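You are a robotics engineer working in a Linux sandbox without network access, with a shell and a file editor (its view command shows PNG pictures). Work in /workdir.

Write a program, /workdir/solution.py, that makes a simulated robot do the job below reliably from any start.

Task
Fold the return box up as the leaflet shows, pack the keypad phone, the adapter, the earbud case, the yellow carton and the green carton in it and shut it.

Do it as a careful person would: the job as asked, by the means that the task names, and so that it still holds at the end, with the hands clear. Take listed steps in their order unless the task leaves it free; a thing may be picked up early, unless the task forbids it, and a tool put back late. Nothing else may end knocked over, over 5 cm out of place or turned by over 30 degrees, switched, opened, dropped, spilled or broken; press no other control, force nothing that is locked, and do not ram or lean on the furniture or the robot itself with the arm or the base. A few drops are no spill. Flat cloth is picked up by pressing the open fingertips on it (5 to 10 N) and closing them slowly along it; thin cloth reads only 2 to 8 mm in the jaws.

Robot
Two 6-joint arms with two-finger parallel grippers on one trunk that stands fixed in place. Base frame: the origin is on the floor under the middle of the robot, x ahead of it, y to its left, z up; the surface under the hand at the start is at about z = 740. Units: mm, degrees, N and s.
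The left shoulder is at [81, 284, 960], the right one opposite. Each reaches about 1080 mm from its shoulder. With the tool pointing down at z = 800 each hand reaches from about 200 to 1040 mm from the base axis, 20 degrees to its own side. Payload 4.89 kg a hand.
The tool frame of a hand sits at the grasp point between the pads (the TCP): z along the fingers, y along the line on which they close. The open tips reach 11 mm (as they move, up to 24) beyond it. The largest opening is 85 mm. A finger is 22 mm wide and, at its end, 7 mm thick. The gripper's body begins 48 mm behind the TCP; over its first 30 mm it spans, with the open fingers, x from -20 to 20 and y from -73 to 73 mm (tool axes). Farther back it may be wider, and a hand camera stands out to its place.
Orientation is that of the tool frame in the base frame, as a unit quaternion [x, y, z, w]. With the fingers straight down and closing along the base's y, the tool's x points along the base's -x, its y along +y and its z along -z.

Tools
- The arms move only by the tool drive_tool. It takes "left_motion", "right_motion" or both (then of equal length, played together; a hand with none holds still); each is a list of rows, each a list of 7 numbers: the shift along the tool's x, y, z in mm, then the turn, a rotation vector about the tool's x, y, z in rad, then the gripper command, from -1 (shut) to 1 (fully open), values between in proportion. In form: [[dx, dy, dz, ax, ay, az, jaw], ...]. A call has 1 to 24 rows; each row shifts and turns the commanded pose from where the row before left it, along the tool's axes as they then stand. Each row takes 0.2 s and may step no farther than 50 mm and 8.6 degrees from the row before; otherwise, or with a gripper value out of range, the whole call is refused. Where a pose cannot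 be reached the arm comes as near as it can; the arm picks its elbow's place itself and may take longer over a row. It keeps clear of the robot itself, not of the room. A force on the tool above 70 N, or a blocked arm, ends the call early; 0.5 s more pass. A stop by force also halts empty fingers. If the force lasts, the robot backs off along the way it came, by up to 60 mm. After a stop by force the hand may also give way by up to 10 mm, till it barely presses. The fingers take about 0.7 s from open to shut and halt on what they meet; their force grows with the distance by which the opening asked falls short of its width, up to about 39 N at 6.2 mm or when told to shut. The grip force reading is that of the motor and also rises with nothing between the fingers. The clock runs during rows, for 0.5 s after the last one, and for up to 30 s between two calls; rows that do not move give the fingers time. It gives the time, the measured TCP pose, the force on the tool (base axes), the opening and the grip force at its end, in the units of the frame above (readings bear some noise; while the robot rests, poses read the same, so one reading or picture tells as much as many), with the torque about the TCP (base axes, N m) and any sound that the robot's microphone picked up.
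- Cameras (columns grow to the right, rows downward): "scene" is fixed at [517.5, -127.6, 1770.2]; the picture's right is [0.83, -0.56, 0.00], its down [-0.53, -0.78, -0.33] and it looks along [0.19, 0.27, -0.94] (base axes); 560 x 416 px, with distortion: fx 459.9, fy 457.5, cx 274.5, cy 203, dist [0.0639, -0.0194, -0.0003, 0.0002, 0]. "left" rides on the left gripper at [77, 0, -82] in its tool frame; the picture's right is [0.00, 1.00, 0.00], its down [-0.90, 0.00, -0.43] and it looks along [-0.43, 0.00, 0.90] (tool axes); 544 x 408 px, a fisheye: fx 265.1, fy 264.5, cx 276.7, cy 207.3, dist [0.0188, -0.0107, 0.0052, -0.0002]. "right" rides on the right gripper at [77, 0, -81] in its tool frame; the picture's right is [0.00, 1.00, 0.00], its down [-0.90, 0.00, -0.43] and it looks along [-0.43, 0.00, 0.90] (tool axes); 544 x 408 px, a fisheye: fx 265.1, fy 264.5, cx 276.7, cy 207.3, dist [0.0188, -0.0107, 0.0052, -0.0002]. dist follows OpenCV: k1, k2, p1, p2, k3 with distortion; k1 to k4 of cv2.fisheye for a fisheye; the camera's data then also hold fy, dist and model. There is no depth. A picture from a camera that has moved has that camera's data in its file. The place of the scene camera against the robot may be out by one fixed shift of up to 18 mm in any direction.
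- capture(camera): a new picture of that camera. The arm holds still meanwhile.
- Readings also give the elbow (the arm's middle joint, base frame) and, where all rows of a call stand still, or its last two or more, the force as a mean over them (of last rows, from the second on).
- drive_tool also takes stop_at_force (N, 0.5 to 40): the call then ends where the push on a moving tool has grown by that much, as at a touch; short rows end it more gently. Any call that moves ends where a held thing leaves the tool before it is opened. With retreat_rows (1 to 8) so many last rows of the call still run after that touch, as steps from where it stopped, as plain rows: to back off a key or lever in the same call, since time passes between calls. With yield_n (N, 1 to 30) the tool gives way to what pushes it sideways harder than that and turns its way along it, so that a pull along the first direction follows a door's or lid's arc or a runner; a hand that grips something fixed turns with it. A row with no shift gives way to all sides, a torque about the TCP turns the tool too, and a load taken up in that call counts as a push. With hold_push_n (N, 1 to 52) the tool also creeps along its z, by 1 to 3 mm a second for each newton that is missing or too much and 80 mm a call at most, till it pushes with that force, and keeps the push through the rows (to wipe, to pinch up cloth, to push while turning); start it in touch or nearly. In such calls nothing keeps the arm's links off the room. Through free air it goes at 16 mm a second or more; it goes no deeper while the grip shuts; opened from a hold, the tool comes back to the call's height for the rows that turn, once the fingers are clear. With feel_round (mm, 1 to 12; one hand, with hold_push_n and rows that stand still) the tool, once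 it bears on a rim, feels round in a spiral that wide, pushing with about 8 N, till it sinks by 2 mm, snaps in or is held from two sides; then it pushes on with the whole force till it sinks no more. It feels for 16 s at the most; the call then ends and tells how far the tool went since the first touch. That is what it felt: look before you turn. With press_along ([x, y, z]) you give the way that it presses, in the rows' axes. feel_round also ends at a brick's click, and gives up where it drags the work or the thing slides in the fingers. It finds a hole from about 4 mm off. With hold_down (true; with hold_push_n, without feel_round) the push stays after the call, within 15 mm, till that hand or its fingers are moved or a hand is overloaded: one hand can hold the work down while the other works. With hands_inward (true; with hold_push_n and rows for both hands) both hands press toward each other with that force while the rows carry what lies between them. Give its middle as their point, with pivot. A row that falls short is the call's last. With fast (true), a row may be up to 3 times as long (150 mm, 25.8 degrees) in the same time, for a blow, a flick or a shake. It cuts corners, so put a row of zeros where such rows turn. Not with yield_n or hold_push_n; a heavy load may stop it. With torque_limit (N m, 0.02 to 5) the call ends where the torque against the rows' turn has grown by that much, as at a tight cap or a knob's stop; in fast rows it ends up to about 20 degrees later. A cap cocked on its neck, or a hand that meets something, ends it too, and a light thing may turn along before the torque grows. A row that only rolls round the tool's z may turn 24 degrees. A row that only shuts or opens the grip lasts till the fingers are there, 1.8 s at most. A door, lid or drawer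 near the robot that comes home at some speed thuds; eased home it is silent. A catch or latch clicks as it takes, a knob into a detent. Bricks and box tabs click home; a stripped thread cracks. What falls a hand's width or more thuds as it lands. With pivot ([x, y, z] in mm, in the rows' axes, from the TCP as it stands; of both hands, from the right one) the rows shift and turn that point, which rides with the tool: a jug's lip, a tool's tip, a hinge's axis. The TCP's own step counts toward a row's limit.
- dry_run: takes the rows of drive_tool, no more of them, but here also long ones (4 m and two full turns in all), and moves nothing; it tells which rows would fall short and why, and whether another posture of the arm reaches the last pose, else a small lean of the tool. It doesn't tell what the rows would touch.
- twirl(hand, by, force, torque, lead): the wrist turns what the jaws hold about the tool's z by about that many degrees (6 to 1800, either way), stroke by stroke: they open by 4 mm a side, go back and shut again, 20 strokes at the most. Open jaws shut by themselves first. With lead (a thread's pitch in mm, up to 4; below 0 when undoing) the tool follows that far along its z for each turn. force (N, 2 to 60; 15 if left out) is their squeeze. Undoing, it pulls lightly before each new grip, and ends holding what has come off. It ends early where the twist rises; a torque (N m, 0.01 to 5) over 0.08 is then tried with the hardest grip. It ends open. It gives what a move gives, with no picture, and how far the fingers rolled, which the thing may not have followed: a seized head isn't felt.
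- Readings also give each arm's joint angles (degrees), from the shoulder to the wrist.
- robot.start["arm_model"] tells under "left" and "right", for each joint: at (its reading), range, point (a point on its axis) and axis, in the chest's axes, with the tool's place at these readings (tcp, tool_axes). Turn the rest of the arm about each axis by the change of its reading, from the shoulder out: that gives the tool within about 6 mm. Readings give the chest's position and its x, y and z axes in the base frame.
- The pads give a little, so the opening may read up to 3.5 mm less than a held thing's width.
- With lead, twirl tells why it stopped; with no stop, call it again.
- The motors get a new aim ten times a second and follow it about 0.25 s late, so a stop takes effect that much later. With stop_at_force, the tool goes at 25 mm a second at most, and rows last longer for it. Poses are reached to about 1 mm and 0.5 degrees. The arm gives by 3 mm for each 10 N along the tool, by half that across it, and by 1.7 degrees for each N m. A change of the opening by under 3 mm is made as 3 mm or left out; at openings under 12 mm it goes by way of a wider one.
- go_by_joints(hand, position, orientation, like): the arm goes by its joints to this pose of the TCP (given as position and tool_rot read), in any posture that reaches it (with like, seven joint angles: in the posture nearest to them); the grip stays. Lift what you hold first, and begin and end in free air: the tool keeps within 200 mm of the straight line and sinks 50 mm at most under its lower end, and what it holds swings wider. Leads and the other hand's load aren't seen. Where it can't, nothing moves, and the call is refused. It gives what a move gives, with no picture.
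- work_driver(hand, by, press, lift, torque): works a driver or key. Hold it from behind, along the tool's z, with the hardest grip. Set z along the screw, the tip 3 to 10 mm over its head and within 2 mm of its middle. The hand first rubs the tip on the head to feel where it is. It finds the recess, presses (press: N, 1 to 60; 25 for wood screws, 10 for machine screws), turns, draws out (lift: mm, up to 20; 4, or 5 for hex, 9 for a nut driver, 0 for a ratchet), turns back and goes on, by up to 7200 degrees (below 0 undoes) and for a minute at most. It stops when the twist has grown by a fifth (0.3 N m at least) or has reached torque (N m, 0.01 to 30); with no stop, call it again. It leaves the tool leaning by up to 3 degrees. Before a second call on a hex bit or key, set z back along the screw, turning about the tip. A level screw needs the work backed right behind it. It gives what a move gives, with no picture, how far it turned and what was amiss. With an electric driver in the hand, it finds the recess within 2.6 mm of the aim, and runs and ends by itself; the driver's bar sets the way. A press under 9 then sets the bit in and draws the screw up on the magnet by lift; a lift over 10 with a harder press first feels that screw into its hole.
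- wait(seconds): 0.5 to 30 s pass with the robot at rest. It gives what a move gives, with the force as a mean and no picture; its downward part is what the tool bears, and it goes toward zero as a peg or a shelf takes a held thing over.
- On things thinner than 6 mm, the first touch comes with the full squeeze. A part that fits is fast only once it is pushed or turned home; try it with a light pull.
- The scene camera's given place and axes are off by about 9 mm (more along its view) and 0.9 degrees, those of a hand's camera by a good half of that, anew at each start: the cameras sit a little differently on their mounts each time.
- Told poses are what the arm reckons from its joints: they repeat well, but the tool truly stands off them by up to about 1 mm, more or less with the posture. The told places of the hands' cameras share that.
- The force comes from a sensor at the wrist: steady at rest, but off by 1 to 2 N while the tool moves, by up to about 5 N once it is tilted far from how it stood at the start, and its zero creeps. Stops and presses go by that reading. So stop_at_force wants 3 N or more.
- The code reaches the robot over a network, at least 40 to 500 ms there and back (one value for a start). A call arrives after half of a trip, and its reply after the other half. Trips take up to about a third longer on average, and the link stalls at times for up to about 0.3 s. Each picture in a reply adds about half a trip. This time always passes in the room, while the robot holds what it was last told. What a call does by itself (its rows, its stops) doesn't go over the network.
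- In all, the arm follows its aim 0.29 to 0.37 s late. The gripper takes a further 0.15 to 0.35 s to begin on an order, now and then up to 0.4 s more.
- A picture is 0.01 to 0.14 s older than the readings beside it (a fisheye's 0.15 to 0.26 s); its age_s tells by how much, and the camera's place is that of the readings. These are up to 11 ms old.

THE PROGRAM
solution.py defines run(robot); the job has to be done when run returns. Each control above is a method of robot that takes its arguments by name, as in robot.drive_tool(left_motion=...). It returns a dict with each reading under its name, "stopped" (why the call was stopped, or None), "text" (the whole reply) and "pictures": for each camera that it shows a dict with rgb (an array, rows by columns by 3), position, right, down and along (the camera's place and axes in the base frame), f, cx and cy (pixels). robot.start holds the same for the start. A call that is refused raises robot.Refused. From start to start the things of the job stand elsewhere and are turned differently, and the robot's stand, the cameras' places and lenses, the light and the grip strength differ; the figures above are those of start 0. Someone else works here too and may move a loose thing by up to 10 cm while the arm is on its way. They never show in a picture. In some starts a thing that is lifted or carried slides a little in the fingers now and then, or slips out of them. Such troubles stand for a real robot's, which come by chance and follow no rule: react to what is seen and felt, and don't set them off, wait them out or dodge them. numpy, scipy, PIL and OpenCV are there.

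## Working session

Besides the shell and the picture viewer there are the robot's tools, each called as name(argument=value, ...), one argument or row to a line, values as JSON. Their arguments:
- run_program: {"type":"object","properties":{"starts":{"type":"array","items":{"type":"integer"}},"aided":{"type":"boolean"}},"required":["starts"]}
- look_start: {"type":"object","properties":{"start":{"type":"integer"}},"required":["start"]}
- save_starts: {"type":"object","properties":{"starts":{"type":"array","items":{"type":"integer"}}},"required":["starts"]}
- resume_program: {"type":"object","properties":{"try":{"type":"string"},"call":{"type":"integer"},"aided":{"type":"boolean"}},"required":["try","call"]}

Start 0 reads:
clock: 0.0
left_position: [660.5, 375.4, 1063.8]
left_tool_rot: [0.0, 1.0, 0.0, 0.001]
left_wrist_force: [0.0, 0.0, 0.0]
left_torque: [0.0, 0.0, 0.0]
left_gripper_width: 85.3
left_grip_force: 0.2
left_joint angles: [-8.6, 13.7, 0.0, 86.2, 100.0, 90.0, -8.6]
left_elbow: [160.0, 428.1, 1373.1]
right_position: [573.5, -233.0, 1008.4]
right_tool_rot: [0.001, 1.0, -0.001, -0.001]
right_wrist_force: [0.0, 0.0, 0.0]
right_torque: [0.0, 0.0, 0.0]
right_gripper_width: 85.3
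right_grip_force: 0.1
right_joint angles: [5.9, 8.2, 0.0, 101.2, 109.3, 90.1, 5.9]
right_elbow: [119.2, -407.0, 1381.0]
chest position: [-0.2, 0.1, 960.1]
chest axes: [[1.0, -0.0002, 0.0], [0.0002, 1.0, 0.0], [0.0, 0.0, 1.0]]
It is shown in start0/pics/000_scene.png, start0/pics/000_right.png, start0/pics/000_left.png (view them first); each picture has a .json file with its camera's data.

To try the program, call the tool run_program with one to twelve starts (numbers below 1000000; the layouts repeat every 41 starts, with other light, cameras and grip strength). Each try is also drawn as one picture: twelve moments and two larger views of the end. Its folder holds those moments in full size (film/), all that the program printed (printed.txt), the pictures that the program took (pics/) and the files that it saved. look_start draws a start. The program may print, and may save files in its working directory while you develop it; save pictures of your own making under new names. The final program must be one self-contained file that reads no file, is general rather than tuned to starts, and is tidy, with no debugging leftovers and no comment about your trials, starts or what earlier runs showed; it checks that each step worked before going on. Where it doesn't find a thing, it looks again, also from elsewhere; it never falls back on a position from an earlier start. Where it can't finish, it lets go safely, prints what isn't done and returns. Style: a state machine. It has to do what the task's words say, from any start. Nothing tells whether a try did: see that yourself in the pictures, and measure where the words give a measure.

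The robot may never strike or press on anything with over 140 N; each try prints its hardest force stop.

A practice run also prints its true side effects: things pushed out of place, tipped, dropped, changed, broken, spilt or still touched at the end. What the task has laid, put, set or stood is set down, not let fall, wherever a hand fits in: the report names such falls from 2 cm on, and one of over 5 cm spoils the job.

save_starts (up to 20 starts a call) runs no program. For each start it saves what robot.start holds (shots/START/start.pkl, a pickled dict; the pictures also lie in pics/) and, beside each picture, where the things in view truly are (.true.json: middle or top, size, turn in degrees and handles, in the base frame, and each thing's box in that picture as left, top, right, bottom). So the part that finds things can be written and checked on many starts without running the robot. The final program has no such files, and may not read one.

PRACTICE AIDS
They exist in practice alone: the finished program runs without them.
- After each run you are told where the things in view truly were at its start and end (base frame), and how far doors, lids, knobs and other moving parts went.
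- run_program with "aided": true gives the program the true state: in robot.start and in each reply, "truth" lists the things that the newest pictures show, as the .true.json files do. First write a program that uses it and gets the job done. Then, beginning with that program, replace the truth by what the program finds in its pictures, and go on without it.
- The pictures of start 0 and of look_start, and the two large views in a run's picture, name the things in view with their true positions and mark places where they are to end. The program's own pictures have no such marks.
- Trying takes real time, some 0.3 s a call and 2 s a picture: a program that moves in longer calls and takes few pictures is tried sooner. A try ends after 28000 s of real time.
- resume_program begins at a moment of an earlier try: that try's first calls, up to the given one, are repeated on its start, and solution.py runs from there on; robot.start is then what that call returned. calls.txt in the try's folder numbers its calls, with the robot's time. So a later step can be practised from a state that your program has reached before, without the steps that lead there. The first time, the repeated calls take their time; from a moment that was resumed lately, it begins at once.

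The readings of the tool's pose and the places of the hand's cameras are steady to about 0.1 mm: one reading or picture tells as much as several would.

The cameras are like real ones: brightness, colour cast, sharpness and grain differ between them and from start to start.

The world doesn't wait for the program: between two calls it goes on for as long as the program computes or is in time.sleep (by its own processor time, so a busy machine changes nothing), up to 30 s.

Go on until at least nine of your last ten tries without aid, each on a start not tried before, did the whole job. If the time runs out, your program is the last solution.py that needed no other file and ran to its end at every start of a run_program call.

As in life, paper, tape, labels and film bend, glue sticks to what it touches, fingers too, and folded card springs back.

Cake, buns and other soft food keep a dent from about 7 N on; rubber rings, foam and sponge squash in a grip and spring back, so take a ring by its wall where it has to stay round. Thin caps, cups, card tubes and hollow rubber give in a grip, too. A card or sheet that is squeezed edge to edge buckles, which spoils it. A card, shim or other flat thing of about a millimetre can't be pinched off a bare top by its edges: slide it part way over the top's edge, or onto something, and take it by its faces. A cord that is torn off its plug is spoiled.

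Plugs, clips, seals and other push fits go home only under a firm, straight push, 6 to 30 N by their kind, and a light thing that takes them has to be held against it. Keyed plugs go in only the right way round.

```bash
cd /workdir; ls -laR . | head -50; cat start0/pics/*.json; nproc; free -g; python3 -c "import cv2, scipy, numpy; print(cv2.__version__, scipy.__version__, numpy.__version__)"; pip list 2>/dev/null
```

```text
.:
total 16
drwxr-xr-x  4 agent agent 4096 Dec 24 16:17 .
drwxr-xr-x 22 root  root  4096 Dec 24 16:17 ..
drwxr-xr-x  2 agent agent 4096 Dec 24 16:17 pics
drwxr-xr-x  3 agent agent 4096 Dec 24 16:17 start0

./pics:
total 8
drwxr-xr-x 2 agent agent 4096 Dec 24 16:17 .
drwxr-xr-x 4 agent agent 4096 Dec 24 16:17 ..

./start0:
total 12
drwxr-xr-x 3 agent agent 4096 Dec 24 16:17 .
drwxr-xr-x 4 agent agent 4096 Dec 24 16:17 ..
drwxr-xr-x 2 agent agent 4096 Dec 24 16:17 pics

./start0/pics:
total 1064
drwxr-xr-x 2 agent agent   4096 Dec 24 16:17 .
drwxr-xr-x 3 agent agent   4096 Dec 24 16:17 ..
-rw-r--r-- 1 agent agent    270 Jan  1  1970 000_left.json
-rw-r--r-- 1 agent agent 318091 Jan  1  1970 000_left.png
-rw-r--r-- 1 agent agent    268 Jan  1  1970 000_right.json
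-rw-r--r-- 1 agent agent 363551 Jan  1  1970 000_right.png
-rw-r--r-- 1 agent agent    276 Jan  1  1970 000_scene.json
-rw-r--r-- 1 agent agent 381257 Jan  1  1970 000_scene.png
{"position": [582.7, 376.4, 1145.0], "right": [0.0011, 1.0, 0.0017], "down": [0.9021, -0.0017, 0.4316], "along": [0.4316, 0.0011, -0.9021], "f": 265.1, "cx": 276.7, "cy": 207.3, "fy": 264.5, "dist": [0.0188, -0.0107, 0.0052, -0.0002], "model": "fisheye", "age_s": 0.234}{"position": [497.2, -232.9, 1089.5], "right": [0.0023, 1.0, 0.0], "down": [0.9027, -0.0021, 0.4303], "along": [0.4303, -0.001, -0.9027], "f": 265.1, "cx": 276.7, "cy": 207.3, "fy": 264.5, "dist": [0.0188, -0.0107, 0.0052, -0.0002], "model": "fisheye", "age_s": 0.208}{"position": [517.5, -127.6, 1770.2], "right": [0.8264, -0.5631, 0.0], "down": [-0.5314, -0.7799, -0.3307], "along": [0.1862, 0.2733, -0.9437], "f": 459.9, "cx": 274.5, "cy": 203.0, "fy": 457.5, "dist": [0.0639, -0.0194, -0.0003, 0.0002, 0], "model": "radial", "age_s": 0.054}2
               total        used        free      shared  buff/cache   available
Mem:               3           0           3           0           0           3
Swap:              0           0           0
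4.12.0 1.16.1 2.3.5
```

View /workdir/start0/pics/000_scene.png

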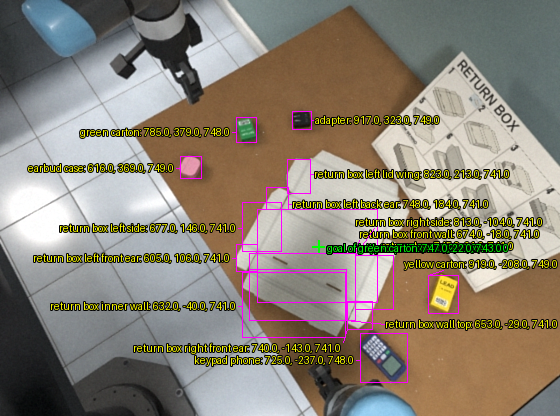

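View /workdir/start0/pics/000_right.png

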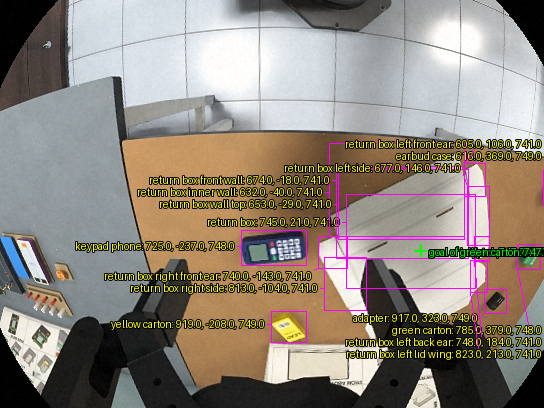

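View /workdir/start0/pics/000_left.png

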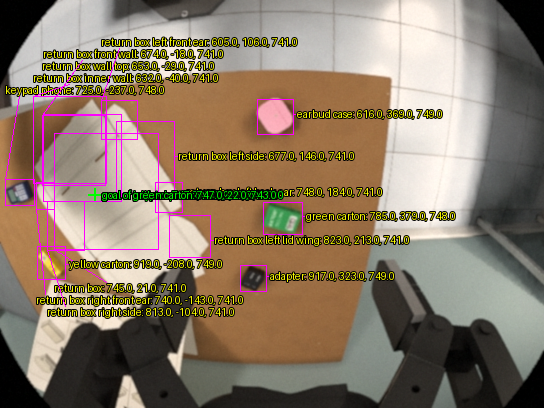

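save_starts(
  starts=[0,1,2,3,4,5,6,7,8,9,10,11,12,13,14,15,16,17,18,19],
)

```text
shots/0: start.pkl, pics/000_scene.true.json, pics/000_right.true.json, pics/000_left.true.json
shots/1: start.pkl, pics/000_scene.true.json, pics/000_right.true.json, pics/000_left.true.json
shots/2: start.pkl, pics/000_scene.true.json, pics/000_right.true.json, pics/000_left.true.json
shots/3: start.pkl, pics/000_scene.true.json, pics/000_right.true.json, pics/000_left.true.json
shots/4: start.pkl, pics/000_scene.true.json, pics/000_right.true.json, pics/000_left.true.json
shots/5: start.pkl, pics/000_scene.true.json, pics/000_right.true.json, pics/000_left.true.json
shots/6: start.pkl, pics/000_scene.true.json, pics/000_right.true.json, pics/000_left.true.json
shots/7: start.pkl, pics/000_scene.true.json, pics/000_right.true.json, pics/000_left.true.json
shots/8: start.pkl, pics/000_scene.true.json, pics/000_right.true.json, pics/000_left.true.json
shots/9: start.pkl, pics/000_scene.true.json, pics/000_right.true.json, pics/000_left.true.json
shots/10: start.pkl, pics/000_scene.true.json, pics/000_right.true.json, pics/000_left.true.json
shots/11: start.pkl, pics/000_scene.true.json, pics/000_right.true.json, pics/000_left.true.json
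shots/12: start.pkl, pics/000_scene.true.json, pics/000_right.true.json, pics/000_left.true.json
shots/13: start.pkl, pics/000_scene.true.json, pics/000_right.true.json, pics/000_left.true.json
shots/14: start.pkl, pics/000_scene.true.json, pics/000_right.true.json, pics/000_left.true.json
shots/15: start.pkl, pics/000_scene.true.json, pics/000_right.true.json, pics/000_left.true.json
shots/16: start.pkl, pics/000_scene.true.json, pics/000_right.true.json, pics/000_left.true.json
shots/17: start.pkl, pics/000_scene.true.json, pics/000_right.true.json, pics/000_left.true.json
shots/18: start.pkl, pics/000_scene.true.json, pics/000_right.true.json, pics/000_left.true.json
shots/19: start.pkl, pics/000_scene.true.json, pics/000_right.true.json, pics/000_left.true.json
```

look_start(
  start=1,
)

```text
clock: 0.0
left_position: [509.2, 315.6, 1046.7]
left_tool_rot: [0.001, 1.0, 0.0, 0.0]
left_wrist_force: [0.0, 0.0, 0.0]
left_torque: [0.0, 0.0, 0.0]
left_gripper_width: 85.2
left_grip_force: 0.0
left_joint angles: [-3.8, -5.3, 0.0, 109.2, 103.9, 90.0, -3.8]
left_elbow: [20.9, 410.1, 1383.0]
right_position: [581.7, -213.5, 1070.8]
right_tool_rot: [0.0, 1.0, 0.0, 0.0]
right_wrist_force: [0.0, 0.0, 0.0]
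right_torque: [0.0, 0.0, 0.0]
right_gripper_width: 85.2
right_grip_force: 0.1
right_joint angles: [7.8, 7.9, 0.0, 92.1, 100.0, 90.0, 7.8]
right_elbow: [117.1, -405.0, 1381.2]
chest position: [-0.1, -0.0, 959.9]
chest axes: [[1.0, -0.0002, 0.0], [0.0002, 1.0, 0.0], [0.0, 0.0, 1.0]]
pictures: runs/002_start1/pics/000_scene.png, runs/002_start1/pics/000_right.png, runs/002_start1/pics/000_left.png
```

```bash
cd /workdir; ls -R shots/0 runs; python3 -c "
import json,pickle
d=json.load(open('shots/0/pics/000_scene.true.json'))
print(type(d))
for t in (d if isinstance(d,list) else d.items()): print(t)
s=pickle.load(open('shots/0/start.pkl','rb'))
for k,v in s.items():
    if k=='pictures':
        for c,p in v.items(): print(c,{a:(b if a!='rgb' else b.shape) for a,b in p.items()})
    else: print(k,v)
"
```

```text
runs:
002_start1

runs/002_start1:
pics

runs/002_start1/pics:
000_left.json
000_left.png
000_right.json
000_right.png
000_scene.json
000_scene.png

shots/0:
pics
start.pkl

shots/0/pics:
000_left.json
000_left.png
000_left.true.json
000_right.json
000_right.png
000_right.true.json
000_scene.json
000_scene.png
000_scene.true.json
<class 'dict'>
('time_s', 0.0)
('things', [{'name': 'return box', 'centre': [745.0, 21.0, 741.0], 'size': [243.0, 121.0, 3.0], 'yaw': -62.0, 'tilt': 0, 'foot_top_z': [740.0, 743.0], 'box': [257, 209, 377, 302]}, {'name': 'keypad phone', 'centre': [725.0, -237.0, 748.0], 'size': [44.0, 98.0, 17.0], 'yaw': -172.0, 'tilt': 0, 'foot_top_z': [740.0, 757.0], 'box': [360, 333, 407, 382]}, {'name': 'return box inside', 'top': [747.0, 22.0, 743.0], 'size': [216.0, 84.0], 'yaw': -62.0}, {'name': 'adapter', 'centre': [917.0, 323.0, 749.0], 'size': [36.0, 44.0, 18.0], 'yaw': 62.0, 'tilt': 0, 'foot_top_z': [740.0, 758.0], 'box': [292, 111, 311, 129]},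 {'name': 'earbud case', 'centre': [616.0, 369.0, 749.0], 'size': [48.0, 42.0, 18.0], 'yaw': 32.0, 'tilt': 0, 'foot_top_z': [740.0, 758.0], 'box': [180, 156, 201, 178]}, {'name': 'yellow carton', 'centre': [919.0, -208.0, 749.0], 'size': [38.0, 72.0, 18.0], 'yaw': -59.0, 'tilt': 0, 'foot_top_z': [740.0, 758.0], 'box': [428, 275, 458, 313]}, {'name': 'green carton', 'centre': [785.0, 379.0, 748.0], 'size': [38.0, 56.0, 17.0], 'yaw': 162.0, 'tilt': 0, 'foot_top_z': [740.0, 757.0], 'box': [236, 117, 256, 142]}, {'name': 'return box right front ear', 'centre': [740.0, -143.0, 741.0], 'handles': [[721.0, -149.0, 741.0]], 'moves': 'turns', 'axis': [-0.48, 0.88, 0.0], 'pivot': [763.0, -132.0, 741.0], 'now': 0.0, 'shut_open': [90.0, 0.0], 'box': [347, 301, 372, 329]}, {'name': 'return box inner wall', 'centre': [632.0, -40.0, 741.0], 'handles': [[621.0, -46.0, 741.0]], 'moves': 'turns', 'axis': [-0.48, 0.88, 0.0], 'pivot': [650.0, -31.0, 741.0], 'now': -0.0, 'shut_open': [90.0, 0.0], 'box': [242, 272, 345, 337]}, {'name': 'return box wall top', 'centre': [653.0, -29.0, 741.0], 'moves': 'turns', 'axis': [-0.48, 0.88, 0.0], 'pivot': [656.0, -28.0, 741.0], 'now': -0.0, 'shut_open': [90.0, 0.0], 'box': [249, 269, 346, 320]}, {'name': 'return box front wall', 'centre': [674.0, -18.0, 741.0], 'moves': 'turns', 'axis': [-0.48, 0.88, 0.0], 'pivot': [692.0, -8.0, 741.0], 'now': -0.0, 'shut_open': [90.0, 0.0], 'box': [249, 253, 355, 320]}, {'name': 'return box right side', 'centre': [813.0, -104.0, 741.0], 'moves': 'turns', 'axis': [-0.88, -0.48, 0.0], 'pivot': [803.0, -86.0, 741.0], 'now': 0.0, 'shut_open': [90.0, 0.0], 'box': [355, 255, 393, 309]}, {'name': 'return box left back ear', 'centre': [748.0, 184.0, 741.0], 'handles': [[767.0, 185.0, 741.0]], 'moves': 'turns', 'axis': [0.48, -0.88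, 0.0], 'pivot': [727.0, 174.0, 741.0], 'now': 0.0, 'shut_open': [90.0, 0.0], 'box': [266, 187, 288, 209]}, {'name': 'return box left lid wing', 'centre': [823.0, 213.0, 741.0], 'handles': [[826.0, 226.0, 741.0]], 'moves': 'turns', 'axis': [0.88, 0.48, 0.0], 'pivot': [828.0, 199.0, 741.0], 'now': 0.0, 'shut_open': [90.0, 0.0], 'box': [287, 159, 310, 193]}, {'name': 'return box left side', 'centre': [677.0, 146.0, 741.0], 'moves': 'turns', 'axis': [0.88, 0.48, 0.0], 'pivot': [687.0, 128.0, 741.0], 'now': 0.0, 'shut_open': [90.0, 0.0], 'box': [242, 202, 281, 251]}, {'name': 'return box left front ear', 'centre': [605.0, 106.0, 741.0], 'handles': [[591.0, 89.0, 741.0]], 'moves': 'turns', 'axis': [-0.48, 0.88, 0.0], 'pivot': [627.0, 119.0, 741.0], 'now': 0.0, 'shut_open': [90.0, 0.0], 'box': [236, 244, 257, 271]}])
stopped None
text clock: 0.0
left_position: [660.5, 375.4, 1063.8]
left_tool_rot: [0.0, 1.0, 0.0, 0.001]
left_wrist_force: [0.0, 0.0, 0.0]
left_torque: [0.0, 0.0, 0.0]
left_gripper_width: 85.3
left_grip_force: 0.2
left_joint angles: [-8.6, 13.7, 0.0, 86.2, 100.0, 90.0, -8.6]
left_elbow: [160.0, 428.1, 1373.1]
right_position: [573.5, -233.0, 1008.4]
right_tool_rot: [0.001, 1.0, -0.001, -0.001]
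right_wrist_force: [0.0, 0.0, 0.0]
right_torque: [0.0, 0.0, 0.0]
right_gripper_width: 85.3
right_grip_force: 0.1
right_joint angles: [5.9, 8.2, 0.0, 101.2, 109.3, 90.1, 5.9]
right_elbow: [119.2, -407.0, 1381.0]
chest position: [-0.2, 0.1, 960.1]
chest axes: [[1.0, -0.0002, 0.0], [0.0002, 1.0, 0.0], [0.0, 0.0, 1.0]]
clock 0.0
left_position [660.5, 375.4, 1063.8]
left_tool_rot [0.0, 1.0, 0.0, 0.001]
left_wrist_force [0.0, 0.0, 0.0]
left_torque [0.0, 0.0, 0.0]
left_gripper_width 85.3
left_grip_force 0.2
left_joint angles [-8.6, 13.7, 0.0, 86.2, 100.0, 90.0, -8.6]
left_elbow [160.0, 428.1, 1373.1]
right_position [573.5, -233.0, 1008.4]
right_tool_rot [0.001, 1.0, -0.001, -0.001]
right_wrist_force [0.0, 0.0, 0.0]
right_torque [0.0, 0.0, 0.0]
right_gripper_width 85.3
right_grip_force 0.1
right_joint angles [5.9, 8.2, 0.0, 101.2, 109.3, 90.1, 5.9]
right_elbow [119.2, -407.0, 1381.0]
chest position [-0.2, 0.1, 960.1]
chest axes [[1.0, -0.0002, 0.0], [0.0002, 1.0, 0.0], [0.0, 0.0, 1.0]]
scene {'position': array([ 517.5, -127.6, 1770.2]), 'right': array([ 0.8264, -0.5631,  0.    ]), 'down': array([-0.5314, -0.7799, -0.3307]), 'along': array([ 0.1862,  0.2733, -0.9437]), 'f': 459.9, 'cx': 274.5, 'cy': 203.0, 'fy': 457.5, 'dist': array([ 0.0639, -0.0194, -0.0003,  0.0002,  0.    ]), 'model': 'radial', 'age_s': 0.054, 'rgb': (416, 560, 3)}
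right {'position': array([ 497.2, -232.9, 1089.5]), 'right': array([0.0023, 1.    , 0.    ]), 'down': array([ 0.9027, -0.0021,  0.4303]), 'along': array([ 0.4303, -0.001 , -0.9027]), 'f': 265.1, 'cx': 276.7, 'cy': 207.3, 'fy': 264.5, 'dist': array([ 0.0188, -0.0107,  0.0052, -0.0002]), 'model': 'fisheye', 'age_s': 0.208, 'rgb': (408, 544, 3)}
left {'position': array([ 582.7,  376.4, 1145. ]), 'right': array([0.0011, 1.    , 0.0017]), 'down': array([ 0.9021, -0.0017,  0.4316]), 'along': array([ 0.4316,  0.0011, -0.9021]), 'f': 265.1, 'cx': 276.7, 'cy': 207.3, 'fy': 264.5, 'dist': array([ 0.0188, -0.0107,  0.0052, -0.0002]), 'model': 'fisheye', 'age_s': 0.234, 'rgb': (408, 544, 3)}
arm_model {'left': {'at': [-8.62, 13.66, 0.0, 86.23, 99.95, 90.01, -8.6], 'range': [[-170.0, 170.0], [-95.0, 112.0], [0.0, 0.0], [2.0, 164.0], [-66.0, 273.0], [-170.0, 170.0], [-175.0, 175.0]], 'point': [[60.0, 420.0, 0.0], [80.7, 283.6, 0.0], [80.7, 283.6, 0.0], [160.3, 428.1, 413.0], [542.1, 486.0, 345.6], [561.2, 360.5, 345.6], [660.1, 375.5, 245.7]], 'axis': [[0.0, 0.0, -1.0], [-0.1499, 0.9887, 0.0], [0.0, 0.0, 0.0], [-0.1499, 0.9887, 0.0], [0.1499, -0.9887, 0.0], [0.9887, 0.1499, 0.0009], [-0.0009, -0.0003, 1.0]], 'slides': [False, False, False, False, False, False, False], 'tcp': [660.2, 375.5, 103.6], 'tool_axes': [[-1.0, -0.0003, -0.0009], [-0.0003, 1.0, 0.0003], [0.0009, 0.0003, -1.0]]}, 'right': {'at': [5.88, 8.17, 0.0, 101.22, 109.33, 90.08, 5.93], 'range': [[-170.0, 170.0], [-95.0, 112.0], [0.0, 0.0], [2.0, 164.0], [-66.0, 273.0], [-170.0, 170.0], [-175.0, 175.0]], 'point': [[60.0, -420.0, 0.0], [45.9, -282.7, 0.0], [45.9, -282.7, 0.0], [119.4, -406.9, 420.7], [487.2, -369.0, 290.5], [474.2, -242.7, 290.5], [573.6, -232.6, 190.4]], 'axis': [[0.0, 0.0, 1.0], [-0.1024, 0.9947, 0.0], [0.0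, 0.0, 0.0], [-0.1024, 0.9947, 0.0], [0.1024, -0.9947, 0.0], [-0.9947, -0.1024, 0.0011], [-0.001, -0.0014, -1.0]], 'slides': [False, False, False, False, False, False, False], 'tcp': [573.4, -232.8, 48.4], 'tool_axes': [[-1.0, 0.0009, 0.001], [0.0009, 1.0, -0.0014], [-0.001, -0.0014, -1.0]]}}
```

```bash
cd /workdir; mkdir -p v; python3 -c "
import cv2,numpy as np
ims=[cv2.imread(f'shots/{i}/pics/000_scene.png') for i in range(20)]
for k in range(0,20,6):
    sub=ims[k:k+6]
    while len(sub)<6: sub.append(np.zeros_like(ims[0]))
    sub=[cv2.resize(s,(560,416)) for s in sub]
    cv2.imwrite(f'v/m{k}.png',np.vstack([np.hstack(sub[:3]),np.hstack(sub[3:])]))
cv2.imwrite('v/s0.png',cv2.resize(ims[0],None,fx=3,fy=3,interpolation=cv2.INTER_CUBIC))
print([i.shape for i in ims])
"
```

```text
[(416, 560, 3), (416, 560, 3), (416, 560, 3), (416, 560, 3), (416, 560, 3), (416, 560, 3), (416, 560, 3), (416, 560, 3), (416, 560, 3), (416, 560, 3), (416, 560, 3), (416, 560, 3), (416, 560, 3), (416, 560, 3), (416, 560, 3), (416, 560, 3), (416, 560, 3), (416, 560, 3), (416, 560, 3), (416, 560, 3)]
```

View /workdir/v/s0.png

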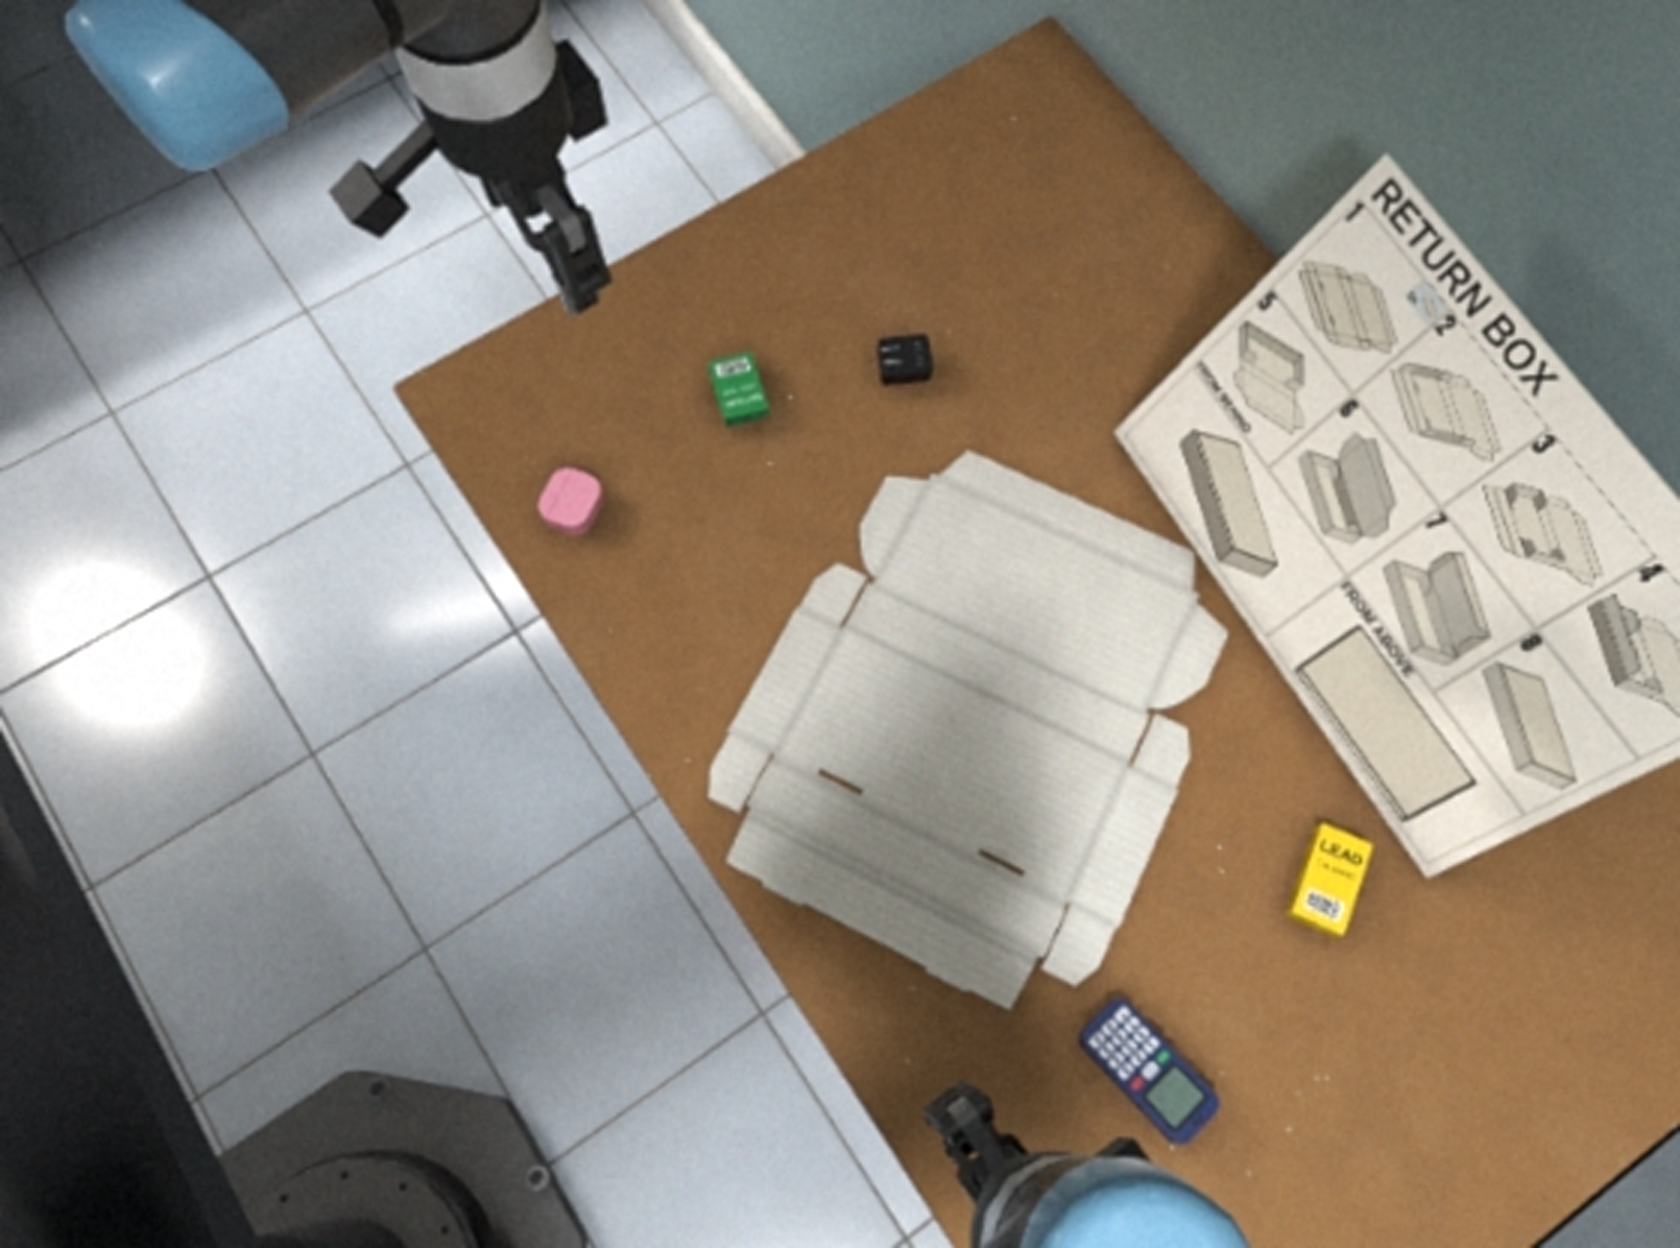

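View /workdir/v/m0.png

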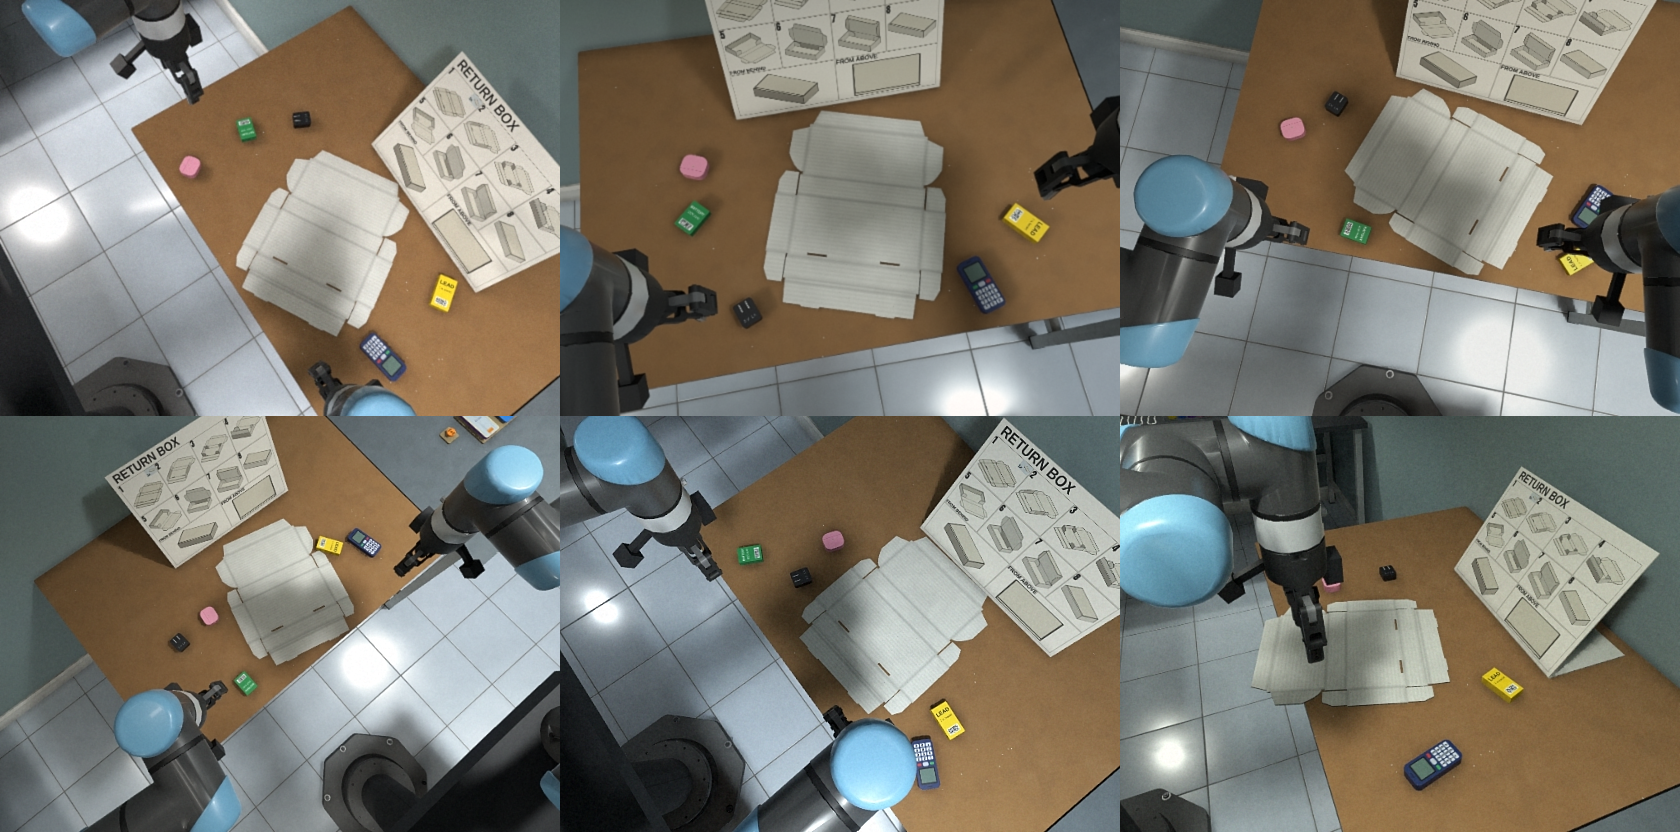

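View /workdir/v/m6.png

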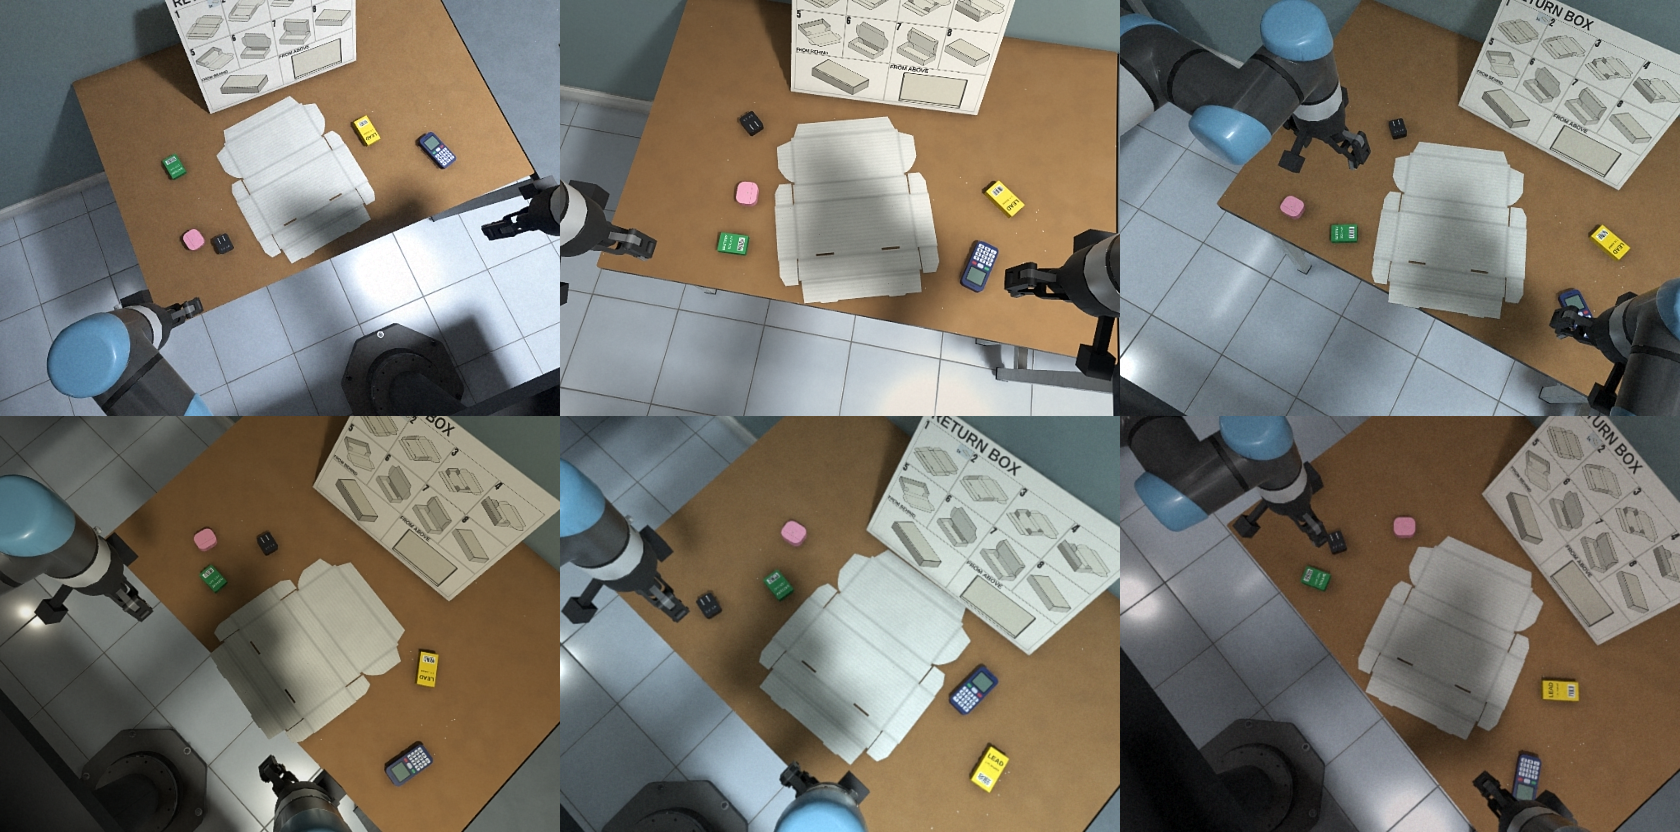

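save_starts(
  starts=[20,21,22,23,24,25,26,27,28,29,30,31,32,33,34,35,36,37,38,39],
)

```text
shots/20: start.pkl, pics/000_scene.true.json, pics/000_right.true.json, pics/000_left.true.json
shots/21: start.pkl, pics/000_scene.true.json, pics/000_right.true.json, pics/000_left.true.json
shots/22: start.pkl, pics/000_scene.true.json, pics/000_right.true.json, pics/000_left.true.json
shots/23: start.pkl, pics/000_scene.true.json, pics/000_right.true.json, pics/000_left.true.json
shots/24: start.pkl, pics/000_scene.true.json, pics/000_right.true.json, pics/000_left.true.json
shots/25: start.pkl, pics/000_scene.true.json, pics/000_right.true.json, pics/000_left.true.json
shots/26: start.pkl, pics/000_scene.true.json, pics/000_right.true.json, pics/000_left.true.json
shots/27: start.pkl, pics/000_scene.true.json, pics/000_right.true.json, pics/000_left.true.json
shots/28: start.pkl, pics/000_scene.true.json, pics/000_right.true.json, pics/000_left.true.json
shots/29: start.pkl, pics/000_scene.true.json, pics/000_right.true.json, pics/000_left.true.json
shots/30: start.pkl, pics/000_scene.true.json, pics/000_right.true.json, pics/000_left.true.json
shots/31: start.pkl, pics/000_scene.true.json, pics/000_right.true.json, pics/000_left.true.json
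shots/32: start.pkl, pics/000_scene.true.json, pics/000_right.true.json, pics/000_left.true.json
shots/33: start.pkl, pics/000_scene.true.json, pics/000_right.true.json, pics/000_left.true.json
shots/34: start.pkl, pics/000_scene.true.json, pics/000_right.true.json, pics/000_left.true.json
shots/35: start.pkl, pics/000_scene.true.json, pics/000_right.true.json, pics/000_left.true.json
shots/36: start.pkl, pics/000_scene.true.json, pics/000_right.true.json, pics/000_left.true.json
shots/37: start.pkl, pics/000_scene.true.json, pics/000_right.true.json, pics/000_left.true.json
shots/38: start.pkl, pics/000_scene.true.json, pics/000_right.true.json, pics/000_left.true.json
shots/39: start.pkl, pics/000_scene.true.json, pics/000_right.true.json, pics/000_left.true.json
```

save_starts(
  starts=[40,41,42,43,46,82,83],
)

```text
shots/40: start.pkl, pics/000_scene.true.json, pics/000_right.true.json, pics/000_left.true.json
shots/41: start.pkl, pics/000_scene.true.json, pics/000_right.true.json, pics/000_left.true.json
shots/42: start.pkl, pics/000_scene.true.json, pics/000_right.true.json, pics/000_left.true.json
shots/43: start.pkl, pics/000_scene.true.json, pics/000_right.true.json, pics/000_left.true.json
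shots/46: start.pkl, pics/000_scene.true.json, pics/000_right.true.json, pics/000_left.true.json
shots/82: start.pkl, pics/000_scene.true.json, pics/000_right.true.json, pics/000_left.true.json
shots/83: start.pkl, pics/000_scene.true.json, pics/000_right.true.json, pics/000_left.true.json
```

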